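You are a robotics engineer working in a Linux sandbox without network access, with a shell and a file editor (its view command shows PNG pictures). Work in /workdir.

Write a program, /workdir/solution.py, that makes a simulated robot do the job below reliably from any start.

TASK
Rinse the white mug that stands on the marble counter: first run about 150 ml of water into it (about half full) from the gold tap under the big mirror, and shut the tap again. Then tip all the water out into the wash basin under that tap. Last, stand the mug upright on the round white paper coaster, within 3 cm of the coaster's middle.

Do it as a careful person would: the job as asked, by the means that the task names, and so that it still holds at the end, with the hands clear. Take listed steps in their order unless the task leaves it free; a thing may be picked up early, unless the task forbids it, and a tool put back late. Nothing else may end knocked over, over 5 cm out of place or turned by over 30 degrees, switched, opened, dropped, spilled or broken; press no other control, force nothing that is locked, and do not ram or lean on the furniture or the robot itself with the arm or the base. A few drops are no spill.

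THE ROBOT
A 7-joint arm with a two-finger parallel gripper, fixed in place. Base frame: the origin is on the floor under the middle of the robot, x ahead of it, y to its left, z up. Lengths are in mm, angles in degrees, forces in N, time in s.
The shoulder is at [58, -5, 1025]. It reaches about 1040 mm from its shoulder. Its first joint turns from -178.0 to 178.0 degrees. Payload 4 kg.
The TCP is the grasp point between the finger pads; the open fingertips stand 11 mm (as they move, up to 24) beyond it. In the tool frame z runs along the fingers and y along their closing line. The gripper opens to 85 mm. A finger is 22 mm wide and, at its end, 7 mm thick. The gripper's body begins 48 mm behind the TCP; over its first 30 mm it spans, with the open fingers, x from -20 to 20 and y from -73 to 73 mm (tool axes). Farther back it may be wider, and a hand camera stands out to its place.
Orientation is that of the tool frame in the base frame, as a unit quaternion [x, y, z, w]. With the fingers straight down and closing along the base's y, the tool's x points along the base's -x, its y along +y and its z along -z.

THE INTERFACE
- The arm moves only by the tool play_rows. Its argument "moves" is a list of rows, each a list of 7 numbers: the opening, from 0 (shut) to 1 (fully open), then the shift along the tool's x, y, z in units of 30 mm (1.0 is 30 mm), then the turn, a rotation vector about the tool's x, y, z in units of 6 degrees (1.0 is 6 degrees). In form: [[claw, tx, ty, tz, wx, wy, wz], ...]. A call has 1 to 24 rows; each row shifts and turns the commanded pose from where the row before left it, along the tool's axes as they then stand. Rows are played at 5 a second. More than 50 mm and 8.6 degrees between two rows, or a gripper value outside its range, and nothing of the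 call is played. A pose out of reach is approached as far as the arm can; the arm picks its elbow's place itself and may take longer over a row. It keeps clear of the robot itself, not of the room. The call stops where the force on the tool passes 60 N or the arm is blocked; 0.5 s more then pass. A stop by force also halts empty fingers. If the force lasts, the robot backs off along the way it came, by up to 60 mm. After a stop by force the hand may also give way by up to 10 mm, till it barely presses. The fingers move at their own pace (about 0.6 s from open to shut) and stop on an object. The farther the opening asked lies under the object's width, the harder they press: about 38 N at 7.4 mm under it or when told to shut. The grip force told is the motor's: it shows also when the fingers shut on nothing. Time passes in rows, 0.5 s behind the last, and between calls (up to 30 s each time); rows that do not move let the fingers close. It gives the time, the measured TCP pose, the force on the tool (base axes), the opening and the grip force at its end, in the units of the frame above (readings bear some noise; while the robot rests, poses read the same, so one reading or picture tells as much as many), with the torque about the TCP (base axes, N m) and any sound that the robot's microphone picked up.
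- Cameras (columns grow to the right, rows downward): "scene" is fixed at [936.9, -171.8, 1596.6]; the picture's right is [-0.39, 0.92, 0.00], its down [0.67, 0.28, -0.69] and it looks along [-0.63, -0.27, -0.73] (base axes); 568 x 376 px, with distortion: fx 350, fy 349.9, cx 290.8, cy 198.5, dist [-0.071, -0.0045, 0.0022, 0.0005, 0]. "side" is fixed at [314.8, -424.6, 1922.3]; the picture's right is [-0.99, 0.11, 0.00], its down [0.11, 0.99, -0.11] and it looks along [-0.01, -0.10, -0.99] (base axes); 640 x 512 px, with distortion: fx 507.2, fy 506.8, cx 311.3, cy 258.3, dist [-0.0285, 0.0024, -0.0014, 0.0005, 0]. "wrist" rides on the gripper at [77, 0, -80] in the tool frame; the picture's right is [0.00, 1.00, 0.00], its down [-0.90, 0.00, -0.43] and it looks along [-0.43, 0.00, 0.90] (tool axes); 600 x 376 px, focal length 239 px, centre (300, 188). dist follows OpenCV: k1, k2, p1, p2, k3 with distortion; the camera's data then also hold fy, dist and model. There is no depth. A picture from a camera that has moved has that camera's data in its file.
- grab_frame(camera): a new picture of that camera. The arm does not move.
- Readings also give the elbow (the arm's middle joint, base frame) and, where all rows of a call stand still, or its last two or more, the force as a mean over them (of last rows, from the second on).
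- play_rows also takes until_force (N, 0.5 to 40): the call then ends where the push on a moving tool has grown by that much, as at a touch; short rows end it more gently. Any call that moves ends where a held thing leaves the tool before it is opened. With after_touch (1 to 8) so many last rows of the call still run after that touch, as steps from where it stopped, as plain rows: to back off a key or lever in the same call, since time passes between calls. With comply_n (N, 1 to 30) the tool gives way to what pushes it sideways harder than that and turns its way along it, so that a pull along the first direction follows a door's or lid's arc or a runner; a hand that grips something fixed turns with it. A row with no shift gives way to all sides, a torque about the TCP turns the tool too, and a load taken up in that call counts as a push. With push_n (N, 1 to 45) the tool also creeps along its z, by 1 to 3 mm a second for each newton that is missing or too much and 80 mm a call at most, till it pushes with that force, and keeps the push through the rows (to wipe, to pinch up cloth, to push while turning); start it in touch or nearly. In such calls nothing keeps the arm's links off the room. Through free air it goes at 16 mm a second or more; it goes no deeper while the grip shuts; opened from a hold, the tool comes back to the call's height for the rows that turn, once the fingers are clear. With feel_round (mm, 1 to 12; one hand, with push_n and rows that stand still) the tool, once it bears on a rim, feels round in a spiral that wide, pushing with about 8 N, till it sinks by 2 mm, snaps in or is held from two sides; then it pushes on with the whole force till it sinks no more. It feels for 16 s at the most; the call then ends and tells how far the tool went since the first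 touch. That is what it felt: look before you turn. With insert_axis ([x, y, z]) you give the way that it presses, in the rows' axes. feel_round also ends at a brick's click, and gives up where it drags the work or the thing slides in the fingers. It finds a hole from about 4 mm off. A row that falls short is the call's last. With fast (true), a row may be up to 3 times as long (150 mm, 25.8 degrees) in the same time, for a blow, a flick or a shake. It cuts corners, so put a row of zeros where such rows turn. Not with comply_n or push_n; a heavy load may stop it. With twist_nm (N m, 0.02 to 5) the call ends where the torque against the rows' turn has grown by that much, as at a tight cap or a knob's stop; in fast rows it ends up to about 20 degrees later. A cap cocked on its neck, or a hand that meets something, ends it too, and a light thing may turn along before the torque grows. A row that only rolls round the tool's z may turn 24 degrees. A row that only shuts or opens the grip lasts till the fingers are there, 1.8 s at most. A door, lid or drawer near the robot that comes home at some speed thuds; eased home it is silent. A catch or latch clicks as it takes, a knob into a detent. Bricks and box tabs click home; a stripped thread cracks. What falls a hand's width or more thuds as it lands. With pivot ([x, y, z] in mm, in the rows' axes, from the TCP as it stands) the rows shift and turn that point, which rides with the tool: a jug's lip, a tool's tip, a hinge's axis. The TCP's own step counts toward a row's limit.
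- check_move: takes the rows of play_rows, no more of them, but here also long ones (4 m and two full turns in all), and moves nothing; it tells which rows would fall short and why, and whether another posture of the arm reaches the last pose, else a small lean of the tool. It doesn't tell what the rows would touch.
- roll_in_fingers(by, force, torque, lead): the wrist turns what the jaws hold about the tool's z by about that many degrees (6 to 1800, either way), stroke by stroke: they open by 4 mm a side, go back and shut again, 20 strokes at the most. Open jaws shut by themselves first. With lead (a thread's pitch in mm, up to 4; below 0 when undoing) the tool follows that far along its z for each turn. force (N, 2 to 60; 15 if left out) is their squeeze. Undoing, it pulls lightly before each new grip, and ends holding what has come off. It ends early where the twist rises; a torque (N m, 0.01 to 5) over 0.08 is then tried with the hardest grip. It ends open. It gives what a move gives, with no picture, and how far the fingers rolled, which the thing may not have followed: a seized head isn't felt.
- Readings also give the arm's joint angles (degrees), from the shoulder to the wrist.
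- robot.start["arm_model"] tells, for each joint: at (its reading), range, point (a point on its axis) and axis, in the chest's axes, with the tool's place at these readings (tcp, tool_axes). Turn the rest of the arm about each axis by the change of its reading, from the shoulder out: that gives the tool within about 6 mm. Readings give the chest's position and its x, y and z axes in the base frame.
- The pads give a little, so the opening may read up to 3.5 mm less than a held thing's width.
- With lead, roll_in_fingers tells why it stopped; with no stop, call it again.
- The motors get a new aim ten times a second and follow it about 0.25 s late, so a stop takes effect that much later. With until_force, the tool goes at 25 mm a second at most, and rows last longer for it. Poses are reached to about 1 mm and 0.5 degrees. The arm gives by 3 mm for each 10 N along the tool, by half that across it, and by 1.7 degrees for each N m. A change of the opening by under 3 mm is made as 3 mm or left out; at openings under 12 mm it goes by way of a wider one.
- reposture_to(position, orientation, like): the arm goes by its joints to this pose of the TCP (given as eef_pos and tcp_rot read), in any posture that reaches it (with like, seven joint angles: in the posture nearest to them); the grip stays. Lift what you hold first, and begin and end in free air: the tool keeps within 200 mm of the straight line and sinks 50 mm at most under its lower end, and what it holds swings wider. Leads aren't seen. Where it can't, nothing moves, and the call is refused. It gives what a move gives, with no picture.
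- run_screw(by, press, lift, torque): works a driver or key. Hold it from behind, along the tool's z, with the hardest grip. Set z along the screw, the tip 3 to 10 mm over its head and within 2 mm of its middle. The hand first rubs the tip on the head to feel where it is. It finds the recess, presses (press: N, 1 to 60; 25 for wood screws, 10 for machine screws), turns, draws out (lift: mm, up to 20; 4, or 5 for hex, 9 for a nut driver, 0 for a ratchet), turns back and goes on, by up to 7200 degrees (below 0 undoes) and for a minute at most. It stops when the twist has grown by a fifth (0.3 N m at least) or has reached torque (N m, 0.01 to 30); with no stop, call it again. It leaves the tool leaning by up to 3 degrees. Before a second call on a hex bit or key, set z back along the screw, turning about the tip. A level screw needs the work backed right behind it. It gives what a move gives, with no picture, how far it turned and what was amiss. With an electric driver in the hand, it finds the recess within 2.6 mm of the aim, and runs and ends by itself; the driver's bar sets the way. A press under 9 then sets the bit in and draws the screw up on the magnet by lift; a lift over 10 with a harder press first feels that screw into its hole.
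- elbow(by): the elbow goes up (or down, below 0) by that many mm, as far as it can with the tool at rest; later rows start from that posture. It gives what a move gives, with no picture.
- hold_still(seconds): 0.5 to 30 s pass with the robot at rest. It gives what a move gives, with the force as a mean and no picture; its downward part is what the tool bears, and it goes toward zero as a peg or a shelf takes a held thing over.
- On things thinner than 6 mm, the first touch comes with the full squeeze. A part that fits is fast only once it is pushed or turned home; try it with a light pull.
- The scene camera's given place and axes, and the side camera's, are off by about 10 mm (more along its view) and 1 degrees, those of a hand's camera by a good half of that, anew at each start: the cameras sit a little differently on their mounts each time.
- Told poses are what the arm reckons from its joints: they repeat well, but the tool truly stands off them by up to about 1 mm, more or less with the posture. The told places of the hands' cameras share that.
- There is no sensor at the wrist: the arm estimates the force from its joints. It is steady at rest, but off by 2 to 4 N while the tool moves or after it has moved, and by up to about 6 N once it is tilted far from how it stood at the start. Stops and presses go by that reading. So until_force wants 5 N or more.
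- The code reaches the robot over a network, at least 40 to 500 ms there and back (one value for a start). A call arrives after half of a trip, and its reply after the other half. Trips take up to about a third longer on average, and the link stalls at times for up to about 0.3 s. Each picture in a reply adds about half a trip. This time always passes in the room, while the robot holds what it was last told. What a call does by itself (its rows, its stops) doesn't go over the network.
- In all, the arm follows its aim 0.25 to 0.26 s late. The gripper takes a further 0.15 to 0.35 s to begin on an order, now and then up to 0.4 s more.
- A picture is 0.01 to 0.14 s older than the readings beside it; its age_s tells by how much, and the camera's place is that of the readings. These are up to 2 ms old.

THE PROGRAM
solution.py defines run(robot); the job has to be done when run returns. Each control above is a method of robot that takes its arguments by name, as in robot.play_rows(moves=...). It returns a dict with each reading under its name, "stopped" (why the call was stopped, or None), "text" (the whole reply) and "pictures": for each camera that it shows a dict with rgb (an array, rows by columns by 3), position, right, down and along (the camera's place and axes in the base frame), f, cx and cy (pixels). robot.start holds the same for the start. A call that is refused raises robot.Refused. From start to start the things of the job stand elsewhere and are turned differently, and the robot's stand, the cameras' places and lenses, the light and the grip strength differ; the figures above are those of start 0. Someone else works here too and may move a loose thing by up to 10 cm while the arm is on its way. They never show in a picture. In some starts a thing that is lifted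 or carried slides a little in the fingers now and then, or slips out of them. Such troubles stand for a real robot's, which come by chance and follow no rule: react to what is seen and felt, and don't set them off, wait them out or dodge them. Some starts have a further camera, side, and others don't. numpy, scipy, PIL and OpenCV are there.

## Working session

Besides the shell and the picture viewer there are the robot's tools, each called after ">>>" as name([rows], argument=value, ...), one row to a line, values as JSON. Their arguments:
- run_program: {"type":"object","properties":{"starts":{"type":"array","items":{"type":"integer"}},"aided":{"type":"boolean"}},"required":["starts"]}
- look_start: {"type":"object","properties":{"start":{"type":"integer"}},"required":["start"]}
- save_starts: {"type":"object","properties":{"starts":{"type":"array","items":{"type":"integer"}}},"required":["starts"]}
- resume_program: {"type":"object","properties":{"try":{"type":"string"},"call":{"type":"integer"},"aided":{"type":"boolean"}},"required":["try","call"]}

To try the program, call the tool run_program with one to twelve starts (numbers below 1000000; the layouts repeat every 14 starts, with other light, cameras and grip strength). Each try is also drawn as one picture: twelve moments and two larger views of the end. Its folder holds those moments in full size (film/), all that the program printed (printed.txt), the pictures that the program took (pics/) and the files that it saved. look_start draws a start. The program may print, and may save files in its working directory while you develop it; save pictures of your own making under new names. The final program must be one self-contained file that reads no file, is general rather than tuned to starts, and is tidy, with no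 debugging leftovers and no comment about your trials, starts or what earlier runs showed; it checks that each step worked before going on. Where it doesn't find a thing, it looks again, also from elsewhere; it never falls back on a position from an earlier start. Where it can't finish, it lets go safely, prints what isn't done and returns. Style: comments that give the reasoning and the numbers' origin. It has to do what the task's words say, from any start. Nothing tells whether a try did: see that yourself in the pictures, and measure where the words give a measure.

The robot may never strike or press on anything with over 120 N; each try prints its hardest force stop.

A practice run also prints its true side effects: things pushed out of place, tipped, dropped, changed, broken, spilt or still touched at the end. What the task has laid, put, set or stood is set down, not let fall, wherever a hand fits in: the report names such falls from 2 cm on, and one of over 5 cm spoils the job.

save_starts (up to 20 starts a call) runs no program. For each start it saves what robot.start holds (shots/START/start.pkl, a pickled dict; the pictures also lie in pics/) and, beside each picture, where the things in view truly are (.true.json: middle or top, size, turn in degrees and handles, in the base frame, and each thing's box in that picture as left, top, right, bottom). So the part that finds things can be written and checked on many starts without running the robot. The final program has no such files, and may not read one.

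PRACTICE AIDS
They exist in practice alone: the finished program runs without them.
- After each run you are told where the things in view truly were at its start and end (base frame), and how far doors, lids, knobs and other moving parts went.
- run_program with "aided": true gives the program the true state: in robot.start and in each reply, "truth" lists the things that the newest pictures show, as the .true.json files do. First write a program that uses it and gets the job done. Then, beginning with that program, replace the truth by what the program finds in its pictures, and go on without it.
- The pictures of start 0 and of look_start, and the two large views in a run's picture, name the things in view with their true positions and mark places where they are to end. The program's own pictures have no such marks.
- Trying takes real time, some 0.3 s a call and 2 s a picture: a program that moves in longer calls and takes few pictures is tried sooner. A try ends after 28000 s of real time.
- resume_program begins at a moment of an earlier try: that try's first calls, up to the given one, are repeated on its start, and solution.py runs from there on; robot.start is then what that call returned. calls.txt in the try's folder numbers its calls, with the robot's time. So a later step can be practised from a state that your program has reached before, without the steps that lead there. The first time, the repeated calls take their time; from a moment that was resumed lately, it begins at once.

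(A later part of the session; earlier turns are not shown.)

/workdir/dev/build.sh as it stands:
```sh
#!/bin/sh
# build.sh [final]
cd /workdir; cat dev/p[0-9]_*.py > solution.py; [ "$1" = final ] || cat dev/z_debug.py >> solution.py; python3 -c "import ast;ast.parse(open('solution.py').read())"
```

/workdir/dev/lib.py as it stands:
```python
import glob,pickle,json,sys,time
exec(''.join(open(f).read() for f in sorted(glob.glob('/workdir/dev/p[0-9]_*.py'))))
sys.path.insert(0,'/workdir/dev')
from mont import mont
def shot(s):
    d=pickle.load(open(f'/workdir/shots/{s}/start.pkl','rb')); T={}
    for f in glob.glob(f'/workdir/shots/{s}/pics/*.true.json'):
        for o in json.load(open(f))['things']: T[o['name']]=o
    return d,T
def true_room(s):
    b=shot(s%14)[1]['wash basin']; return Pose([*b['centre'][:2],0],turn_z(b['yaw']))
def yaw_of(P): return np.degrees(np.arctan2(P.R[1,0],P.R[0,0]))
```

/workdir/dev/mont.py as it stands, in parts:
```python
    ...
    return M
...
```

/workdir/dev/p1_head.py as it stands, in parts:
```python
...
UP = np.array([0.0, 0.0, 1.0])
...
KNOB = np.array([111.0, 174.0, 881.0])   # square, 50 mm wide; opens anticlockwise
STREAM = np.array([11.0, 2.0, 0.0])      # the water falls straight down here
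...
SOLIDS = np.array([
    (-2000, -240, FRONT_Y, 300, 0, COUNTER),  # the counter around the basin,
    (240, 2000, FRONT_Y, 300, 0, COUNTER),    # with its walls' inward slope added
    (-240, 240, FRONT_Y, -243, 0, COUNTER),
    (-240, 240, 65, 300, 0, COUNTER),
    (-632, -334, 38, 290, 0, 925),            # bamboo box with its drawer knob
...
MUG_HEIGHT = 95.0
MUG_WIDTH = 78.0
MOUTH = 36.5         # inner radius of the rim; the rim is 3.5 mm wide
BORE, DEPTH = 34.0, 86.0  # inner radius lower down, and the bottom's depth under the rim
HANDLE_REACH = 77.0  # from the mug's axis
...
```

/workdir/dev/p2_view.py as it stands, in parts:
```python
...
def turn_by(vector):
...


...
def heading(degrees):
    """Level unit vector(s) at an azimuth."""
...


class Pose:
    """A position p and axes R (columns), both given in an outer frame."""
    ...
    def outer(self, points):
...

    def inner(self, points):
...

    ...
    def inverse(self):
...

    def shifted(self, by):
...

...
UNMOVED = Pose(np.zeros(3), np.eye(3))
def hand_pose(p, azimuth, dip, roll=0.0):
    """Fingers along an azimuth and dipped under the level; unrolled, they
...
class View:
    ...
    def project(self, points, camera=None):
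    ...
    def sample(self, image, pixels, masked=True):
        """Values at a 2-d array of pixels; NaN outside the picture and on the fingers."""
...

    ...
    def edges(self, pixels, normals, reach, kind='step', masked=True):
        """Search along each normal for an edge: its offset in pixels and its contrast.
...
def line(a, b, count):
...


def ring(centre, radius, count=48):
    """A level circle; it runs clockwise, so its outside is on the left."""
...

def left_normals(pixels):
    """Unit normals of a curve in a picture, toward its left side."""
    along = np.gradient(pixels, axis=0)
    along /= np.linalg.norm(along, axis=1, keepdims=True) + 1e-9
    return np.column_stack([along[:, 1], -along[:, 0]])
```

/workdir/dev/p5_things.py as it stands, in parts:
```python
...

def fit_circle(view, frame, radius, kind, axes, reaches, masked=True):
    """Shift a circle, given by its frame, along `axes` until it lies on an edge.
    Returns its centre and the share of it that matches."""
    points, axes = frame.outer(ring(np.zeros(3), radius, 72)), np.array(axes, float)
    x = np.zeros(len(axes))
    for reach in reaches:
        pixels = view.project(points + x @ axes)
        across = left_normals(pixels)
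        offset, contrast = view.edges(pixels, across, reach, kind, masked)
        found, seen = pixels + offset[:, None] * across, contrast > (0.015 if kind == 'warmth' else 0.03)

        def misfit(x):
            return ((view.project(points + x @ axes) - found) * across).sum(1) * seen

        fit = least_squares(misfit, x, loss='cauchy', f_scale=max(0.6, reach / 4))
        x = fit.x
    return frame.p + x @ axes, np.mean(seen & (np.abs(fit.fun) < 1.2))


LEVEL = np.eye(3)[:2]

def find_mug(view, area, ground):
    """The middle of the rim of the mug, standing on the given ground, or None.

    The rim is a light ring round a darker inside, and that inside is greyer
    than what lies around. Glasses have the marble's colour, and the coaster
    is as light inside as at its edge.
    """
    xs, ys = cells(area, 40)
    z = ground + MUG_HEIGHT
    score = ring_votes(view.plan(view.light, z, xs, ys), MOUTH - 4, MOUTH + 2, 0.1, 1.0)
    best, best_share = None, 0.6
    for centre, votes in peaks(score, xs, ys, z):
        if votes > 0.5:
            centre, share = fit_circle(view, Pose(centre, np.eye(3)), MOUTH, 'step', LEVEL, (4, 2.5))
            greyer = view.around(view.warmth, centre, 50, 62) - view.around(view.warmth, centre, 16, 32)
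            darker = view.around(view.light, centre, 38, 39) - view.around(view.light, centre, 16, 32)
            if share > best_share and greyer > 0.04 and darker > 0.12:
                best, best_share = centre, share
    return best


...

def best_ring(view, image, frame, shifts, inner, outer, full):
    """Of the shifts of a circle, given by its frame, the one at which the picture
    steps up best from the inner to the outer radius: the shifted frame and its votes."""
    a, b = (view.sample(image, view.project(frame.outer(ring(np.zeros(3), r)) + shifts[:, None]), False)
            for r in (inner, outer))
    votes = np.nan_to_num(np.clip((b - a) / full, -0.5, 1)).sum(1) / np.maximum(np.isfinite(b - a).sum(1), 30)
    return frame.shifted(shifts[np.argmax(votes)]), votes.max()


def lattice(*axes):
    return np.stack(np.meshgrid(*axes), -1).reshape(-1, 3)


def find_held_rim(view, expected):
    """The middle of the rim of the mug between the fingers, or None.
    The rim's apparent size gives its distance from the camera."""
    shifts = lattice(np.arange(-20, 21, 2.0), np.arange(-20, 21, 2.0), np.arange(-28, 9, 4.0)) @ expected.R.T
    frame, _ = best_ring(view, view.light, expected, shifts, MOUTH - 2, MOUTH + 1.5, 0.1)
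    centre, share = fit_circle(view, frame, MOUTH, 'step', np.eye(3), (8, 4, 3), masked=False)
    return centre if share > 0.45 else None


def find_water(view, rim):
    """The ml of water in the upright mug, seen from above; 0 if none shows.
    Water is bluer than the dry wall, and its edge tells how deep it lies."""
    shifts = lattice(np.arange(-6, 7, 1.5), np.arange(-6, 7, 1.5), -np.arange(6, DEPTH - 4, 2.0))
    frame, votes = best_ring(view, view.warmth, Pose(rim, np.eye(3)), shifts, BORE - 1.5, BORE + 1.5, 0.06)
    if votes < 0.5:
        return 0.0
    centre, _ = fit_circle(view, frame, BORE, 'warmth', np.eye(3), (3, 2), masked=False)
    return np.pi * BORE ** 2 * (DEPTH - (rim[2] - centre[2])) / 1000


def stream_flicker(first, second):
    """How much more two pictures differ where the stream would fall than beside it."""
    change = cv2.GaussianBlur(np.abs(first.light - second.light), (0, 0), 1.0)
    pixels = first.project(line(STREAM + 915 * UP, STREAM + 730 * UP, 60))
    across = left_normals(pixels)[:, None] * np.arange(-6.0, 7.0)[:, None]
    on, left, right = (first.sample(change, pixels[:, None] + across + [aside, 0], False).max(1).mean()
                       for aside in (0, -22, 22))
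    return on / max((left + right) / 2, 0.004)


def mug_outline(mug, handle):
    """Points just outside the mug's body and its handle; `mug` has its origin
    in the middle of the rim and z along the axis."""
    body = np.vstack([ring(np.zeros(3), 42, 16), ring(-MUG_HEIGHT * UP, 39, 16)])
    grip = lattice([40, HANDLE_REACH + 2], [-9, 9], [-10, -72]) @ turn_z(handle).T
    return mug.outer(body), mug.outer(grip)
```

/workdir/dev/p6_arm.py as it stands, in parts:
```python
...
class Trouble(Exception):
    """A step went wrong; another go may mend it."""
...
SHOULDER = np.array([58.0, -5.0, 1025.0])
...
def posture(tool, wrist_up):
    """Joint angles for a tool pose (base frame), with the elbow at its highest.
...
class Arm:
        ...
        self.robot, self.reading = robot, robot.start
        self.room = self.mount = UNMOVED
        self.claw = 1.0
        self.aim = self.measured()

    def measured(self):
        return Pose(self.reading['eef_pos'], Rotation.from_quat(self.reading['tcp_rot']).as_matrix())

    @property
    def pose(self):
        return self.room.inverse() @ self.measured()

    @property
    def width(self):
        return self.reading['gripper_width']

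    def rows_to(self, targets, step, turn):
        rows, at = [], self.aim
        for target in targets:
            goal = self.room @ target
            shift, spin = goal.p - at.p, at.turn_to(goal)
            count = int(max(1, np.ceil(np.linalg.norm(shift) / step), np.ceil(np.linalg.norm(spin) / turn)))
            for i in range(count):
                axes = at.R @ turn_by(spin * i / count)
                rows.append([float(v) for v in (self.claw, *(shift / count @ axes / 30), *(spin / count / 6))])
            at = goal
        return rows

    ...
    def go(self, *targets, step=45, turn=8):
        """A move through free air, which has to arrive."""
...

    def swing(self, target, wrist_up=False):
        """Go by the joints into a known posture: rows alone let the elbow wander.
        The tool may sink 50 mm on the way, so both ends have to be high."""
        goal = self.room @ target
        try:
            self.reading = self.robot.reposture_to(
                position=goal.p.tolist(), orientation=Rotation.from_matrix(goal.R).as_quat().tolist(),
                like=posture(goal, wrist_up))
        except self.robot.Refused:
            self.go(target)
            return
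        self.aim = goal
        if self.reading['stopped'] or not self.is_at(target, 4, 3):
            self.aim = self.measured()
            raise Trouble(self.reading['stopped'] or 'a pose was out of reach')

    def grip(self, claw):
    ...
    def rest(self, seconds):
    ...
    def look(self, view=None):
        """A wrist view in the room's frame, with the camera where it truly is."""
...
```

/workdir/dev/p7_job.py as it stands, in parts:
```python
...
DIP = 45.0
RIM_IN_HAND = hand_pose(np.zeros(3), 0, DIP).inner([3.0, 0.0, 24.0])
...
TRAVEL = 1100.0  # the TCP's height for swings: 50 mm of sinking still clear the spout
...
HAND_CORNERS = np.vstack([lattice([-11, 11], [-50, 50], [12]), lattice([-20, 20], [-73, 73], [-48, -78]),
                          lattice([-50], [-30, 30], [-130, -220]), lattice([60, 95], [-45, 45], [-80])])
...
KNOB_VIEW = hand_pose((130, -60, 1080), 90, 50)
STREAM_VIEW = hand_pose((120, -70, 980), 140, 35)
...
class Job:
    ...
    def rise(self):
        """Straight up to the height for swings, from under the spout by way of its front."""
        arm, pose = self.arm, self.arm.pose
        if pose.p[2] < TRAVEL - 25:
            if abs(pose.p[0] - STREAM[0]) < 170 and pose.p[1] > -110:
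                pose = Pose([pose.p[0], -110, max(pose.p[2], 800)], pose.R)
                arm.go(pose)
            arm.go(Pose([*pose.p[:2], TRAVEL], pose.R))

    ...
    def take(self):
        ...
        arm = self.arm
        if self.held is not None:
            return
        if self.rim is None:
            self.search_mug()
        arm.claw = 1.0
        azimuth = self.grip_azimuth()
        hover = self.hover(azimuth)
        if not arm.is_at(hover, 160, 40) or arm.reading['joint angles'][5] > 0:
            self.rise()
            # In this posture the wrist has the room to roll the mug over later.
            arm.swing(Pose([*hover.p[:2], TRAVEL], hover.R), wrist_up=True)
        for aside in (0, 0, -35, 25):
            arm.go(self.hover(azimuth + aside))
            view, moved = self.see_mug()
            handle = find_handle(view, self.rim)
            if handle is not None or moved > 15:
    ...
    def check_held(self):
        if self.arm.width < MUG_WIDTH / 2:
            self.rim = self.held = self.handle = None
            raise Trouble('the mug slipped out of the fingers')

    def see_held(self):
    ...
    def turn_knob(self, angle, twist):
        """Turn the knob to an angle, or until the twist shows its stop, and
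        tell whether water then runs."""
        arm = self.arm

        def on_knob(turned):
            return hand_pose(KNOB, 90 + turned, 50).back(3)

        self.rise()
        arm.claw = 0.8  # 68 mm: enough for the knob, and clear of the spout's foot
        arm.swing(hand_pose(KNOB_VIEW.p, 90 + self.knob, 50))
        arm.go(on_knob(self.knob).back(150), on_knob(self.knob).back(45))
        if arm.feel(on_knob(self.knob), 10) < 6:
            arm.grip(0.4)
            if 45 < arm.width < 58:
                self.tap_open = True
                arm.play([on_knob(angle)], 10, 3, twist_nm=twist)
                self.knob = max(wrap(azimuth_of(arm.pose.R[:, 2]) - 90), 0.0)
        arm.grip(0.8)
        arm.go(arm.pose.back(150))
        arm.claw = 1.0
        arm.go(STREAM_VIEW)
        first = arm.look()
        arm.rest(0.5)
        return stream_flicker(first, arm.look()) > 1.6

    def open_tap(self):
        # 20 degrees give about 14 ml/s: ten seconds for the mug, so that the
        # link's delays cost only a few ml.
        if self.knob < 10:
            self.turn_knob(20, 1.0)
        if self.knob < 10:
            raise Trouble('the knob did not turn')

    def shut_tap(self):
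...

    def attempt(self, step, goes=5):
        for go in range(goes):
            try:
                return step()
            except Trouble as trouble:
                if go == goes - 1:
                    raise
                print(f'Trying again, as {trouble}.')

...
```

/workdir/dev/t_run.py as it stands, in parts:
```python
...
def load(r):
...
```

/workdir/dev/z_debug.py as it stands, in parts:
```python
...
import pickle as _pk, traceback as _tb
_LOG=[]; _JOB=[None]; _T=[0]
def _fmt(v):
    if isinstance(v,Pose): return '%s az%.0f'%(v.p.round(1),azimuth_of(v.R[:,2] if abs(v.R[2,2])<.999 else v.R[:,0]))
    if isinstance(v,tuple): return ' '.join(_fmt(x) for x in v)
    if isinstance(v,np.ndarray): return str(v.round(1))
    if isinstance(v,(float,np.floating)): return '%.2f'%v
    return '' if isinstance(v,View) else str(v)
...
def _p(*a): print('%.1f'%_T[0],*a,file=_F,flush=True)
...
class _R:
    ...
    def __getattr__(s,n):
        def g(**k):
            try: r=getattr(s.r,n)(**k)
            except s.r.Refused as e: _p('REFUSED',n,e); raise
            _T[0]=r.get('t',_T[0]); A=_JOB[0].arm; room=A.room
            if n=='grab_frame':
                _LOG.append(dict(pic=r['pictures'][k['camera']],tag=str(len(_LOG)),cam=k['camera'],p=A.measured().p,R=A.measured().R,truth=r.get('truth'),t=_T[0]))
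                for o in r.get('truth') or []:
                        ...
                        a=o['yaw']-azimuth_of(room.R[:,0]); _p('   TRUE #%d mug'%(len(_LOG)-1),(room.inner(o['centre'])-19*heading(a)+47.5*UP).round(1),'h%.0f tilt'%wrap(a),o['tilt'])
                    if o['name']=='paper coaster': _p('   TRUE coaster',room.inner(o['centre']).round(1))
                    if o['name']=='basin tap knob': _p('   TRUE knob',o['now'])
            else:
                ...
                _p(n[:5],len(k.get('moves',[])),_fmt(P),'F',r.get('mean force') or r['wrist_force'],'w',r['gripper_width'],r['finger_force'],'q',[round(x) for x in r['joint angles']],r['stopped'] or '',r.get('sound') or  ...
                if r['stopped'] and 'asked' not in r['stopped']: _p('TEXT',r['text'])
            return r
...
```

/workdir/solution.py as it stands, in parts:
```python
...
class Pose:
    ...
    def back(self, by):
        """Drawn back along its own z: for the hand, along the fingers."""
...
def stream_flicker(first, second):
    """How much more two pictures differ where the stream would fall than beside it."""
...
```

View /workdir/view/a.png

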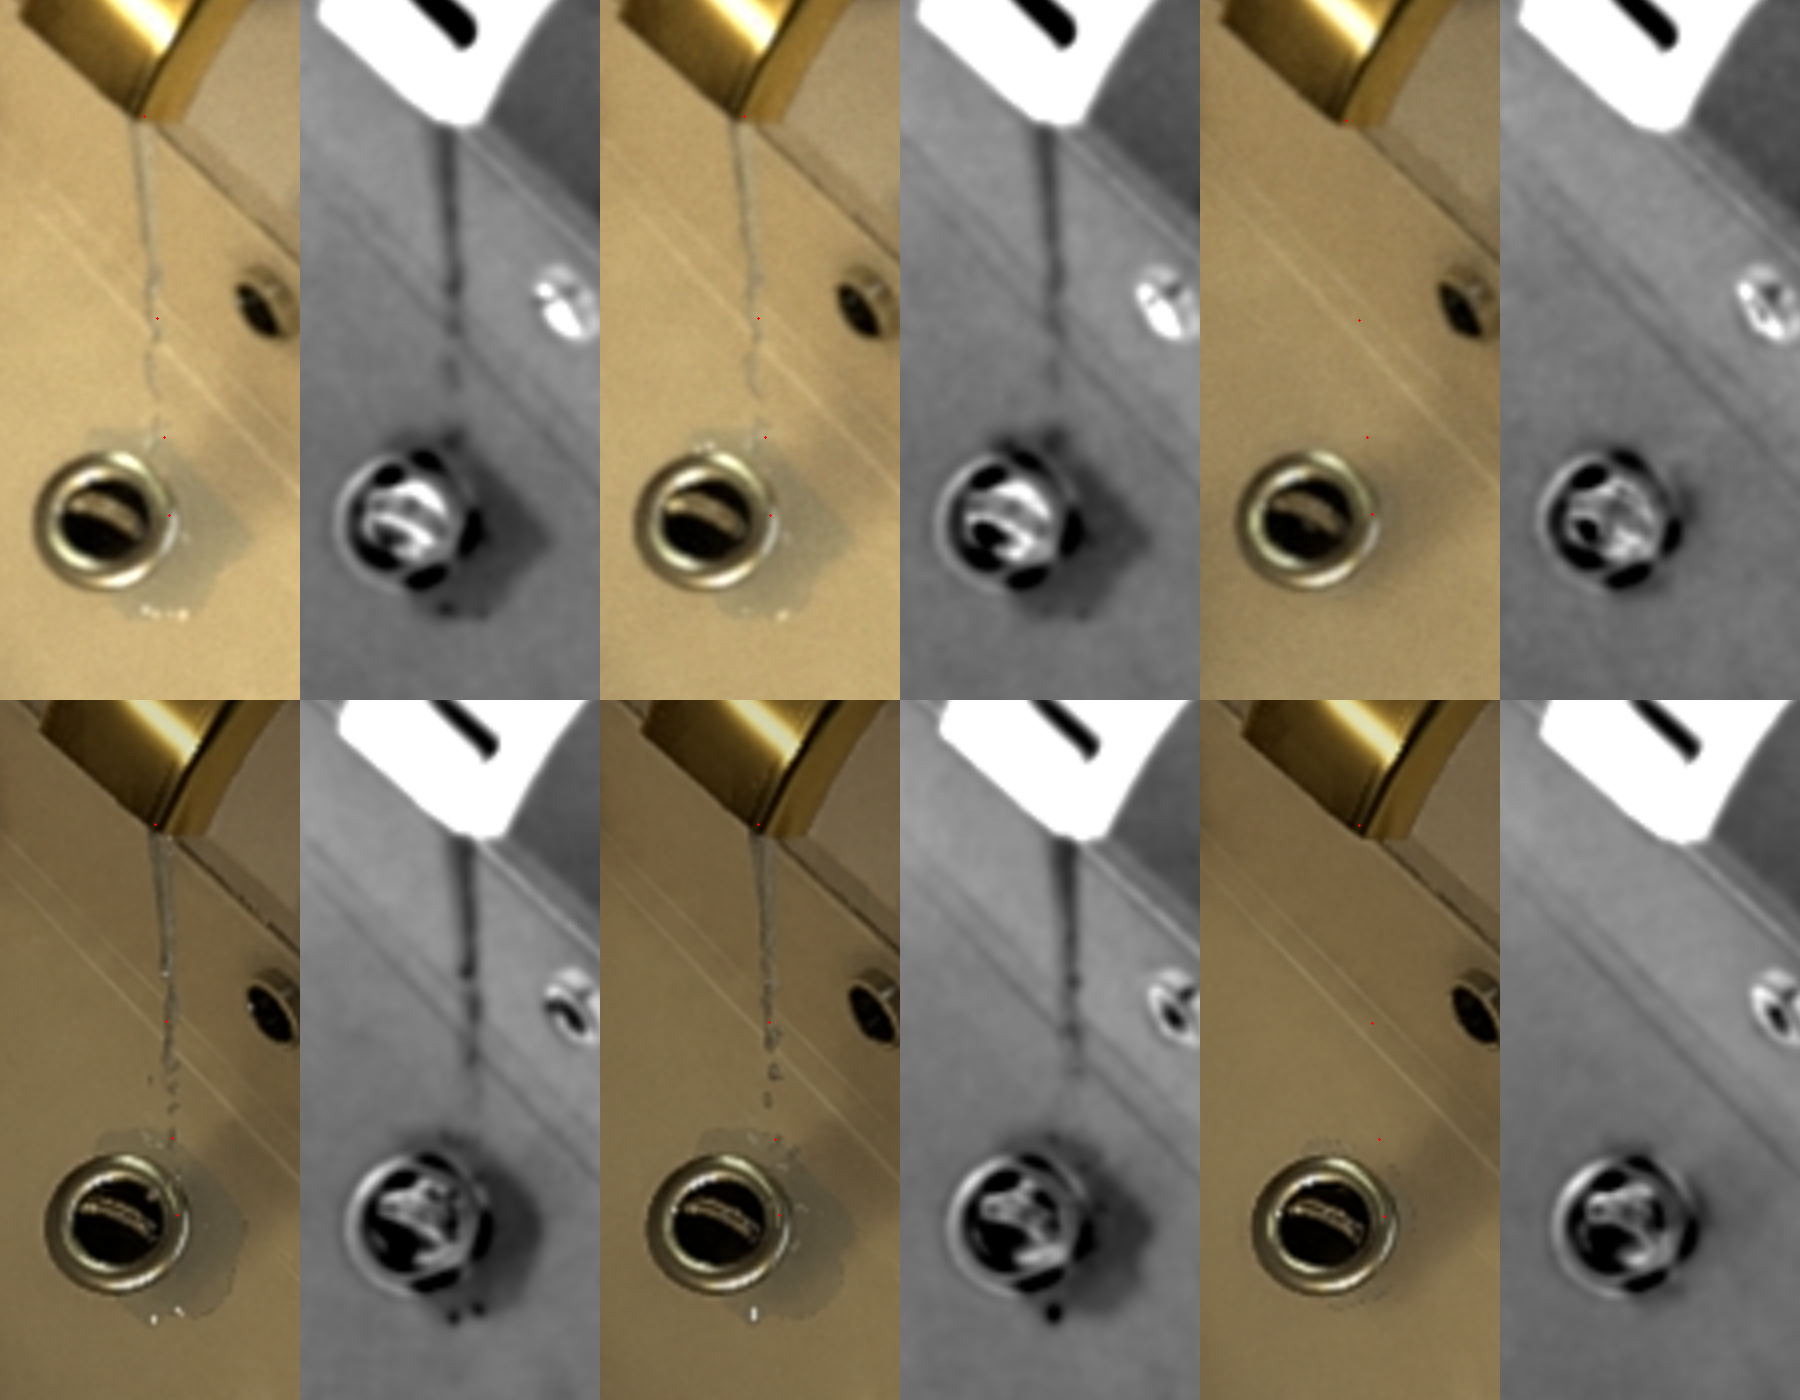

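```bash
cd /workdir && python3 - <<'E'
import re
s=open('dev/p5_things.py').read()
a=s.index('def fit_circle'); b=s.index('LEVEL = np.eye')
s=s[:a]+'''def fit_curves(view, curves, axes, reaches, masked=True):
    """Shift curves, each given as (points, kind of edge), along `axes` until they lie
    on edges. Returns the shift and the share of the points that match."""
    points, axes = np.vstack([curve for curve, _ in curves]), np.array(axes, float)
    x = np.zeros(len(axes))
    for reach in reaches:
        parts = []
        for curve, kind in curves:
            pixels = view.project(curve + x @ axes)
            across = left_normals(pixels)
            offset, contrast = view.edges(pixels, across, reach, kind, masked)
            parts.append((pixels + offset[:, None] * across, across, contrast > (0.015 if kind == 'warmth' else 0.03)))
        found, across, seen = (np.concatenate(part) for part in zip(*parts))

        def misfit(x):
            return ((view.project(points + x @ axes) - found) * across).sum(1) * seen

        fit = least_squares(misfit, x, loss='cauchy', f_scale=max(0.6, reach / 4))
        x = fit.x
    return x @ axes, np.mean(seen & (np.abs(fit.fun) < reaches[-1] / 2))


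'''+s[b:]
s=s.replace('''            centre, share = fit_circle(view, Pose(centre, np.eye(3)), MOUTH, 'step', LEVEL, (4, 2.5))
''','''            shift, share = fit_curves(view, [(ring(centre, MOUTH, 72), 'step')], LEVEL, (4, 2.5))
            centre = centre + shift
''')
a=s.index('def best_ring'); b=s.index('def mug_outline')
s=s[:a]+'''def lattice(*axes):
    return np.stack(np.meshgrid(*axes), -1).reshape(-1, 3)


def find_held_rim(view, expected):
    """The middle of the rim of the mug between the fingers, or None.

    `expected` is the mug's frame, x pointing away from the palm. The near part of
    the rim is in the hand's shadow. The rest is lighter than the inside, and
    greyer or lighter than what is behind it. Its apparent size gives its distance.
    """
    shifts = lattice(np.arange(-20, 21, 1.5), np.arange(-6, 7, 1.5), np.arange(-28, 9, 2.0)) @ expected.R.T
    inside, rim, outside = (view.project(expected.outer(arc(r, 115, -115, 36)) + shifts[:, None])
                            for r in (MOUTH - 2, MOUTH + 1.5, MOUTH + 5))

    def rim_over(image, other):
        return view.sample(image, rim, False) - view.sample(image, other, False)

    apart = np.maximum(rim_over(view.light, outside) / 0.15, -rim_over(view.warmth, outside) / 0.08)
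    votes = np.nan_to_num(np.clip(np.minimum(rim_over(view.light, inside) / 0.15, apart), -0.5, 1)).mean(1)
    frame = expected.shifted(shifts[np.argmax(votes)])
    curves = [(arc(MOUTH, 70, -70, 40), 'step'),
              (arc(MUG_WIDTH / 2, 120, 80, 20), 'either'), (arc(MUG_WIDTH / 2, -80, -120, 20), 'either')]
    shift, share = fit_curves(view, [(frame.outer(points), kind) for points, kind in curves],
                              np.eye(3), (6, 4, 3), masked=False)
    return frame.p + shift if votes.max() > 0.4 and share > 0.55 else None


def find_water(view, rim):
    """The ml of water in the upright mug, seen from above; 0 if none shows.
    Water is bluer than the dry wall, and its edge tells how deep it lies."""
    centres = rim + lattice(np.arange(-6, 7, 1.5), np.arange(-6, 7, 1.5), -np.arange(6, DEPTH - 4, 2.0))
    water, wall = (view.sample(view.warmth, view.project(ring(np.zeros(3), r) + centres[:, None]), False)
                   for r in (BORE - 1.5, BORE + 1.5))
    votes = np.nan_to_num(np.clip((wall - water) / 0.06, -0.5, 1)).mean(1)
    if votes.max() < 0.5:
        return 0.0
    centre = centres[np.argmax(votes)]
    shift, _ = fit_curves(view, [(ring(centre, BORE, 72), 'warmth')], np.eye(3), (3, 2), masked=False)
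    return np.pi * BORE ** 2 * (DEPTH - (rim - centre - shift)[2]) / 1000


def stream_contrast(view):
    """How much bluer the bluest upright line under the spout is than both its sides."""
    pixels = view.project(line(STREAM + 918 * UP, STREAM + 870 * UP, 30))
    across = left_normals(pixels)[:, None] * np.arange(-13.0, 14.0)[:, None]
    warmth = view.sample(view.warmth, pixels[:, None] + across, False)
    return np.median(np.minimum(warmth[:, :-12], warmth[:, 12:]) - warmth[:, 6:-6], 0).max()


'''+s[b:]
open('dev/p5_things.py','w').write(s)
s=open('dev/p2_view.py').read()
s=s.replace('''def left_normals''','''def arc(radius, start, end, count):
    return radius * heading(np.linspace(start, end, count))


def left_normals''')
open('dev/p2_view.py','w').write(s)
E
cat > /tmp/a.py <<'E'
import sys; sys.path.insert(0,'/workdir/dev')
from t_run import *
import lib
M=hand_pose(np.zeros(3),0,DIP).R.T
f=lib.fit_curves
def g(*a,**k):
    r=f(*a,**k); g.r=r; return r
lib.fit_curves=g
for r in ('012_start0','012_start12'):
  room,V=load(r)
  for k,v in enumerate(V):
    if abs(v.tool.p[2]-980)<5: print(k,'stream',round(stream_contrast(v),3))
    if v.mug is None or np.linalg.norm(v.tool.outer(RIM_IN_HAND)-v.mug)>30: continue
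    ex=v.tool@Pose(RIM_IN_HAND,M); t=time.time()
    c=find_held_rim(v,ex); print(r,k,None if c is None else (c-v.mug).round(1),g.r[0].round(1),round(g.r[1],2),'%.2fs'%(time.time()-t),'water',round(find_water(v,v.mug if c is None else c)))
E
python3 /tmp/a.py
```

```text
4 stream 0.115
5 stream 0.114
012_start0 9 [ 2.6 -0.6  2.7] [ 1.1 -1.   0.7] 0.91 0.09s water 0
012_start0 13 [ 2.5 -0.8  2.4] [ 1.2 -1.2  1.9] 0.9 0.07s water 0
012_start0 17 [ 2.6 -0.9  2.6] [2.4 0.  2.1] 0.91 0.07s water 0
012_start0 18 [2.1 0.2 1.8] [ 0.  -0.6  3.4] 0.94 0.07s water 0
012_start0 19 [ 2.1 -0.6  2.1] [ 1.1 -1.2  3.1] 0.89 0.08s water 133
012_start0 20 [ 1.9 -0.2  2. ] [ 0.7 -1.   3.4] 0.92 0.07s water 134
21 stream -0.002
22 stream -0.004
012_start0 27 [ 2.5 -1.2  2.6] [ 2.6 -1.2  3.6] 0.9 0.08s water 139
012_start0 28 [ 1.8 -0.8  1.8] [ 1.7 -0.8  3.6] 0.92 0.08s water 139
012_start0 29 [ 2.4 -0.8  2.3] [ 1.9 -1.2  1.5] 0.88 0.07s water 0
012_start0 30 [ 2.2 -1.4  2.3] [ 1.   0.1 -0.6] 0.86 0.07s water 0
012_start0 31 [ 2.8 -0.6  1.6] [ 0.5 -0.8  1.3] 0.88 0.07s water 0
012_start0 32 [ 2.4 -0.8  1.8] [ 0.2 -1.1  3. ] 0.91 0.07s water 0
4 stream 0.15
5 stream 0.136
012_start12 9 [1.3 0.4 3. ] [ 1.4 -0.9 -0.1] 0.91 0.06s water 0
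34 stream -0.004
35 stream -0.002
```

```bash
cd /workdir && sed -i "s/arc(MUG_WIDTH \/ 2, /arc(OUTER, /g" dev/p5_things.py && python3 - <<'E'
s=open('dev/p1_head.py').read()
s=s.replace('''MUG_WIDTH = 78.0
MOUTH = 36.5         # inner radius of the rim; the rim is 3.5 mm wide
''','''MUG_WIDTH = 78.0     # as the fingers read it
MOUTH, OUTER = 36.5, 40.0  # inner and outer radius of the rim
''')
open('dev/p1_head.py','w').write(s)
E
python3 /tmp/a.py; cut -c1-200 runs/012_start12/trace.txt | grep -v "TRUE knob" | grep -v "TRUE coaster" | sed -n 38,75p; cat runs/012_start12/printed.txt; python3 -c "
import pickle;d=pickle.load(open('shots/0/start.pkl','rb'));print(d.keys());print(d['arm_model']);print(d['text'])"
```

```text
4 stream 0.115
5 stream 0.114
012_start0 9 [ 1.9 -0.2  0.8] [ 0.4 -0.6 -1.2] 0.96 0.05s water 0
012_start0 13 [ 1.7 -0.5  0.6] [ 0.5 -0.8  0.1] 0.96 0.05s water 0
012_start0 17 [ 1.7 -0.5  0.7] [1.6 0.4 0.2] 0.96 0.05s water 0
012_start0 18 [ 1.4  0.5 -0. ] [-0.7 -0.2  1.6] 1.0 0.05s water 0
012_start0 19 [ 1.3 -0.2  0.3] [ 0.4 -0.8  1.3] 0.94 0.05s water 140
012_start0 20 [1.1 0.1 0.1] [-0.  -0.6  1.5] 0.98 0.05s water 141
21 stream -0.002
22 stream -0.004
012_start0 27 [ 1.7 -0.8  0.7] [ 1.8 -0.8  1.7] 0.96 0.05s water 145
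012_start0 28 [ 1.1 -0.4 -0. ] [ 1.  -0.4  1.8] 0.99 0.05s water 145
012_start0 29 [ 1.7 -0.5  0.5] [ 1.2 -0.9 -0.3] 0.96 0.05s water 0
012_start0 30 [ 1.5 -1.   0.4] [ 0.2  0.4 -2.5] 0.9 0.05s water 0
012_start0 31 [ 2.  -0.2 -0.2] [-0.2 -0.4 -0.5] 0.9 0.05s water 0
012_start0 32 [ 1.6 -0.4 -0. ] [-0.6 -0.7  1.2] 0.92 0.05s water 0
4 stream 0.15
5 stream 0.136
012_start12 9 [0.6 0.9 1.1] [ 0.7 -0.5 -2. ] 0.98 0.04s water 0
34 stream -0.004
35 stream -0.002
62.6 play_ 1 [-299.9 -241.7 1055.5] az160 F [1.7, -0.2, 0.2] w 85.0 0.2 q [33, 4, 0, 118, 124, -30, -101]  
62.6    TRUE #6 mug [-382.6 -211.   914.5] h-0 tilt 0
62.6    find_mug #6 [-383.  -210.4  915. ]
62.6    find_handle #6 0.00
64.2 play_ 2 [-306.6 -238.1  968.4] az160 F [0.5, -0.5, 0.3] w 85.0 0.0 q [22, 16, -15, 126, 90, -20, -63]  
64.2    TRUE #7 mug [-382.6 -211.   914.5] h-0 tilt 0
64.2    find_mug #7 [-382.9 -209.9  915. ]
65.4 play_ 1 [-333.8 -228.3  940. ] az160 F [0.1, -0.9, 0.5] w 85.0 0.0 q [30, 21, -10, 124, 75, -20, -49]  
65.4    TRUE #8 mug [-382.6 -211.   914.5] h-0 tilt 0
65.4    find_mug #8 [-382.8 -209.8  915. ]
68.9 play_ 7 [-380.5 -210.6  891.6] az160 F [0.9, -0.4, 0.1] w 85.0 0.0 q [38, 31, -4, 120, 58, -22, -34]  
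68.9    TRUE #9 mug [-382.6 -211.   914.5] h-0 tilt 0
68.9    find_held_rim #9 [-380.4 -211.5  920.1]
70.9 play_ 1 [-380.6 -211.3  890.6] az160 F [0.95, 0.36, 0.5] w 78.4 22.8 q [38, 32, -4, 120, 58, -22, -34]  
72.9 play_ 3 [-381.  -212.3  914.9] az160 F [1.2, -0.1, -2.6] w 78.4 22.8 q [34, 29, -10, 118, 66, -17, -42]  
72.9    held-nominal (f,s,u) [-0.3 -0.6  0.4] w 78.4
75.4 play_ 23 [-162.8 -142.1  878.3] az160 F [0.7, 0.7, -0.2] w 0.0 17.4 q [3, 32, -2, 124, 92, -39, -35] stopped in row 9: the held thing left the tool; the commanded pose is now the measured one 
75.4 TEXT t: 75.4
eef_pos: [482.0, 234.3, 878.3]
tcp_rot: [0.757, 0.529, 0.315, -0.22]
wrist_force: [0.7, 0.7, -0.2]
torque: [0.1, 0.32, 0.08]
gripper_width: 0.0
finger_force: 17.4
joint angles: [2.9, 31.5, -2.2, 124.4, 91.9, -39.0, -35.1]
elbow: [279.9, 6.0, 1384.1]
joints allow a turn about the tool's z of: [140.0, -210.0]
chest position: [-0.1, -0.0, 1024.9]
chest axes: [[1.0, 0.0, 0.0], [0.0, 1.0, 0.0], [0.0, 0.0, 1.0]]
stopped in row 9: the held thing left the tool; the commanded pose is now the measured one
75.4 ! fill the mug slipped out of the fingers
75.4 > fill 
75.4 > take 
75.4 > search_mug 
77.8 play_ 5 [-162.6 -141.4 1099.6] az160 F [0.6, 0.0, -0.2] w 0.0 18.3 q [18, 8, 15, 105, 128, -59, -88]  
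89.0 repos 0 [ 109.6 -140.3 1099.6] az160 F [0.3, 0.6, -0.9] w 0.0 17.9 q [-32, 16, -3, 89, -34, 83, 105]  
89.0    TRUE #10 mug [-158.6 -169.9  758.5] h99 tilt 89
89.0    find_mug #10 None
turn_knob False knob 19.3
Trying again, as the mug slipped out of the fingers.
Trying again, as no upright mug was found.
Trying again, as no upright mug was found.
Trying again, as no upright mug was found.
Stopping, as no upright mug was found. Not done: fill the mug, shut the tap, find the coaster, tip the water out, stand the mug on the coaster.
turn_knob False knob 1.0
t 242.6
dict_keys(['stopped', 'text', 't', 'eef_pos', 'tcp_rot', 'wrist_force', 'torque', 'gripper_width', 'finger_force', 'joint angles', 'elbow', 'chest position', 'chest axes', 'pictures', 'arm_model'])
{'at': [-16.41, 13.16, 20.66, 70.1, -4.64, 97.67, -144.02], 'range': [[-175.0, 175.0], [-126.0, 126.0], [-175.0, 175.0], [2.0, 145.0], [-175.0, 175.0], [-117.0, 117.0], [-175.0, 175.0]], 'point': [[60.0, 0.0, -128.4], [58.5, -5.2, 0.0], [102.6, -24.8, 204.9], [152.3, -33.2, 409.2], [323.4, -149.5, 436.0], [408.5, -211.0, 449.9], [408.3, -210.6, 282.5]], 'axis': [[0.0, 0.0, 1.0], [0.2825, 0.9593, 0.0], [-0.2183, 0.0643, -0.9738], [0.5939, 0.8005, -0.0803], [-0.8024, 0.5822, -0.1312], [0.5873, 0.8094, 0.0], [0.0018, -0.0013, 1.0]], 'slides': [False, False, False, False, False, False, False], 'tcp': [408.0, -210.4, 140.4], 'tool_axes': [[-1.0, -0.0004, 0.0018], [-0.0004, 1.0, 0.0013], [-0.0018, 0.0013, -1.0]]}
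t: 0.0
eef_pos: [407.8, -210.6, 1165.3]
tcp_rot: [0.0, 1.0, 0.001, -0.001]
wrist_force: [0.0, 0.0, 0.0]
torque: [0.0, 0.0, 0.0]
gripper_width: 85.1
finger_force: 0.0
joint angles: [-16.4, 13.2, 20.7, 70.1, -4.6, 97.7, -144.0]
elbow: [152.1, -32.8, 1434.1]
chest position: [-0.1, -0.0, 1024.7]
chest axes: [[1.0, -0.0004, 0.0], [0.0004, 1.0, 0.0], [0.0, 0.0, 1.0]]
```

```bash
cd /workdir && cat > dev/kin.py <<'E'
from lib import *
_m=shot(0)[0]['arm_model']
def fk(q):
    T=UNMOVED; pts=[]
    for i in range(7):
        p=np.array(_m['point'][i]); pts.append(T.outer(p)); R=turn_by(np.array(_m['axis'][i])*(q[i]-_m['at'][i]))
        T=T@Pose(p-R@p,R)
    P=T@Pose(_m['tcp'],np.array(_m['tool_axes']).T)
    return P.shifted([0,0,1024.8]),np.array(pts)+[0,0,1024.8]
EXTRA=np.array([(-2000,2000,150,400,0,2500)])
def gap(P):
    pts=P.outer(HAND_CORNERS); S=np.vstack([SOLIDS,EXTRA])
    o=np.maximum(S[:,0::2]-pts[:,None],pts[:,None]-S[:,1::2])
    return (np.linalg.norm(np.maximum(o,0),axis=2)+np.minimum(o.max(2),0)).min()
def swing_gap(room,qa,qb):
    I=room.inverse(); Ps=[I@fk(q)[0] for q in np.linspace(qa,qb,40)]
    return min(gap(P) for P in Ps), min(P.outer(HAND_CORNERS)[:,2].min() for P in Ps), max(P.outer(HAND_CORNERS)[:,1].max() for P in Ps), min(P.p[2] for P in Ps)
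E
cat > /tmp/a.py <<'E'
import sys; sys.path.insert(0,'/workdir/dev')
from kin import *
np.set_printoptions(suppress=True,linewidth=200)
SV=hand_pose((120,-70,1100),140,35)
for s in range(14):
    room=true_room(s)
    q=lambda P,u: np.array(posture(room@P,u))
    K=KNOB_VIEW; K2=hand_pose(K.p,110,50); H=hand_pose((22,-149,1100),160,45)
    print(s,room.inner(SHOULDER).round(),'K->SV',np.round(swing_gap(room,q(K2,0),q(SV,1))),'H->K',np.round(swing_gap(room,q(H,1),q(K2,0))),q(K2,0).round(),q(SV,1).round(),q(hand_pose(KNOB,90,50),0).round())
E
python3 /tmp/a.py
```

```text
0 [ 113. -619. 1025.] K->SV [  63. 1057.   87. 1078.] H->K [  63. 1060.   87. 1079.] [-103.   12.    0.  100.  -35.   38.   55.] [-118.   21.    0.   95.  119.  -66.  -74.] [-90.  51.   0.  71.   0.  17.  -1.]
1 [-117. -530. 1025.] K->SV [  59. 1026.   91. 1053.] H->K [  56. 1029.   94. 1056.] [-93.  18.   0.  93. -43.  61.  87.] [-100.   32.    0.   77.  128.  -91.  -66.] [-69.  47.   0.  81. -48.  21.  65.]
2 [ 226. -616. 1025.] K->SV [  62. 1064.   88. 1080.] H->K [  63. 1064.   87. 1080.] [  4.  11.   0. 102. -20.  30.  30.] [-13.  16.   0. 103. 114. -53. -78.] [ 11.  52.   0.  69.  21.  20. -28.]
3 [ 213. -569. 1025.] K->SV [  68. 1064.   82. 1080.] H->K [  69. 1064.   81. 1080.] [-87.   5.   0. 109. -23.  29.  34.] [-107.   11.    0.  110.  114.  -55.  -74.] [-79.  47.   0.  81.  29.  14. -37.]
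4 [ 213. -669. 1025.] K->SV [  67. 1064.   83. 1080.] H->K [  67. 1064.   83. 1080.] [-88.  18.   0.  93. -21.  33.  32.] [-103.   23.    0.   93.  116.  -54.  -82.] [-81.  59.   0.  53.  12.  28. -18.]
5 [ 163. -669. 1025.] K->SV [  65. 1062.   85. 1080.] H->K [  64. 1064.   86. 1080.] [-95.  18.   0.  92. -27.  36.  42.] [-109.   25.    0.   90.  118.  -60.  -80.] [-85.  58.   0.  55.   7.  26. -10.]
6 [ 163. -669. 1025.] K->SV [  65. 1062.   85. 1080.] H->K [  64. 1064.   86. 1080.] [-95.  18.   0.  92. -27.  36.  42.] [-109.   25.    0.   90.  118.  -60.  -80.] [-85.  58.   0.  55.   7.  26. -10.]
7 [ 263. -569. 1025.] K->SV [  75. 1064.   75. 1080.] H->K [  78. 1064.   72. 1080.] [-79.   6.   0. 108. -12.  27.  17.] [-99.  10.   0. 111. 111. -49. -77.] [-74.  48.   0.  79.  35.  17. -46.]
8 [ -74. -516. 1025.] K->SV [  56. 1027.   94. 1054.] H->K [  53. 1030.   97. 1057.] [-45.  13.   0. 100. -44.  57.  86.] [-54.  27.   0.  86. 127. -88. -63.] [-21.  44.   0.  88. -54.  16.  69.]
9 [ 213. -669. 1025.] K->SV [  67. 1064.   83. 1080.] H->K [  67. 1064.   83. 1080.] [-88.  18.   0.  93. -21.  33.  32.] [-103.   23.    0.   93.  116.  -54.  -82.] [-81.  59.   0.  53.  12.  28. -18.]
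10 [ 113. -619. 1025.] K->SV [  63. 1057.   87. 1078.] H->K [  63. 1060.   87. 1079.] [-103.   12.    0.  100.  -35.   38.   55.] [-118.   21.    0.   95.  119.  -66.  -74.] [-90.  51.   0.  71.   0.  17.  -1.]
11 [ 163. -619. 1025.] K->SV [  65. 1062.   85. 1080.] H->K [  65. 1063.   85. 1080.] [-95.  11.   0. 101. -30.  34.  45.] [-111.   19.    0.   99.  117.  -60.  -75.] [-85.  52.   0.  70.  10.  18. -14.]
12 [  76. -566. 1025.] K->SV [  56. 1050.   94. 1073.] H->K [  55. 1053.   95. 1076.] [-21.   7.   0. 106. -40.  41.  65.] [-36.  18.   0. 100. 120. -71. -69.] [ -4.  46.   0.  84. -13.  11.  16.]
13 [ 163. -619. 1025.] K->SV [  65. 1062.   85. 1080.] H->K [  65. 1063.   85. 1080.] [-95.  11.   0. 101. -30.  34.  45.] [-111.   19.    0.   99.  117.  -60.  -75.] [-85.  52.   0.  70.  10.  18. -14.]
```

```bash
cd /workdir && python3 - <<'E'
s=open('dev/p6_arm.py').read()
s=s.replace('''    def swing(self, target, wrist_up=False):
        """Go by the joints into a known posture: rows alone let the elbow wander.
        The tool may sink 50 mm on the way, so both ends have to be high."""
        goal = self.room @ target
''','''    def swing(self, target, wrist_up=None):
        """Go by the joints into a known posture: rows alone let the elbow wander.
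        The tool may sink 50 mm on the way, so both ends have to be high."""
        goal = self.room @ target
        if wrist_up is None:
            wrist_up = self.wrist_up
''')
s=s.replace('''    def rows_to(self''','''    @property
    def wrist_up(self):
        return self.reading['joint angles'][5] < 0

    def rows_to(self''')
open('dev/p6_arm.py','w').write(s)
s=open('dev/p7_job.py').read()
s=s.replace("or arm.reading['joint angles'][5] > 0:","or not arm.wrist_up:")
s=s.replace('''        arm.swing(hand_pose(KNOB_VIEW.p, 90 + self.knob, 50))
''','''        arm.swing(hand_pose(KNOB_VIEW.p, 90 + self.knob, 50), wrist_up=False)
''')
s=s.replace('''        arm.go(arm.pose.back(150))
        arm.claw = 1.0
        arm.go(STREAM_VIEW)
        first = arm.look()
        arm.rest(0.5)
        return stream_flicker(first, arm.look()) > 1.6
''','''        arm.go(arm.pose.back(150), Pose(KNOB_VIEW.p, arm.pose.R))
        arm.claw = 1.0
        arm.swing(Pose([*STREAM_VIEW.p[:2], TRAVEL], STREAM_VIEW.R), wrist_up=True)
        arm.go(STREAM_VIEW)
        return stream_contrast(arm.look()) > 0.035  # a third of a stream's, several times the grain's
''')
s=s.replace('''        if self.knob < 10:
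            self.turn_knob(20, 1.0)
        if self.knob < 10:
            raise Trouble('the knob did not turn')
''','''        if self.knob < 10 and not self.turn_knob(20, 1.0) and self.knob < 10:
            raise Trouble('the tap did not open')
''')
s=s.replace('''            self.rim = self.held = self.handle = None
            raise Trouble('the mug slipped''','''            self.rim = self.held = self.handle = None
            self.arm.grip(1.0)
            raise Trouble('the mug slipped''')
s=s.replace('''            if abs(pose.p[0] - STREAM[0]) < 170 and pose.p[1] > -110:''','''            if abs(pose.p[0] - STREAM[0]) < 170 and pose.p[1] > -110 and pose.p[2] < 950:''')
s=s.replace("def attempt(self, step, goes=5):","def attempt(self, step, goes=3):")
open('dev/p7_job.py','w').write(s)
s=open('dev/z_debug.py').read()
s=s.replace("stream_flicker","stream_contrast").replace("_LOG=[];","np.set_printoptions(suppress=True); _LOG=[]; _SEEN={};")
s=s.replace("""if o['name']=='paper coaster': _p('   TRUE coaster',room.inner(o['centre']).round(1))""","""if o['name']=='paper coaster' and _SEEN.get('c')!=o['centre']: _SEEN['c']=o['centre']; _p('   TRUE coaster',room.inner(o['centre']).round(1))""")
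s=s.replace("""if o['name']=='basin tap knob': _p""","""if o['name']=='basin tap knob' and _SEEN.get('k')!=o['now']: _SEEN['k']=o['now']; _p""")
s=s.replace("return '%.2f'%v","return '%.3f'%v")
s=s.replace("if r['stopped'] and 'asked' not in r['stopped']: _p('TEXT',r['text'])","")
open('dev/z_debug.py','w').write(s)
E
dev/build.sh && python3 -c "import ast;ast.parse(open('solution.py').read())"
```

```text
(no output)
```

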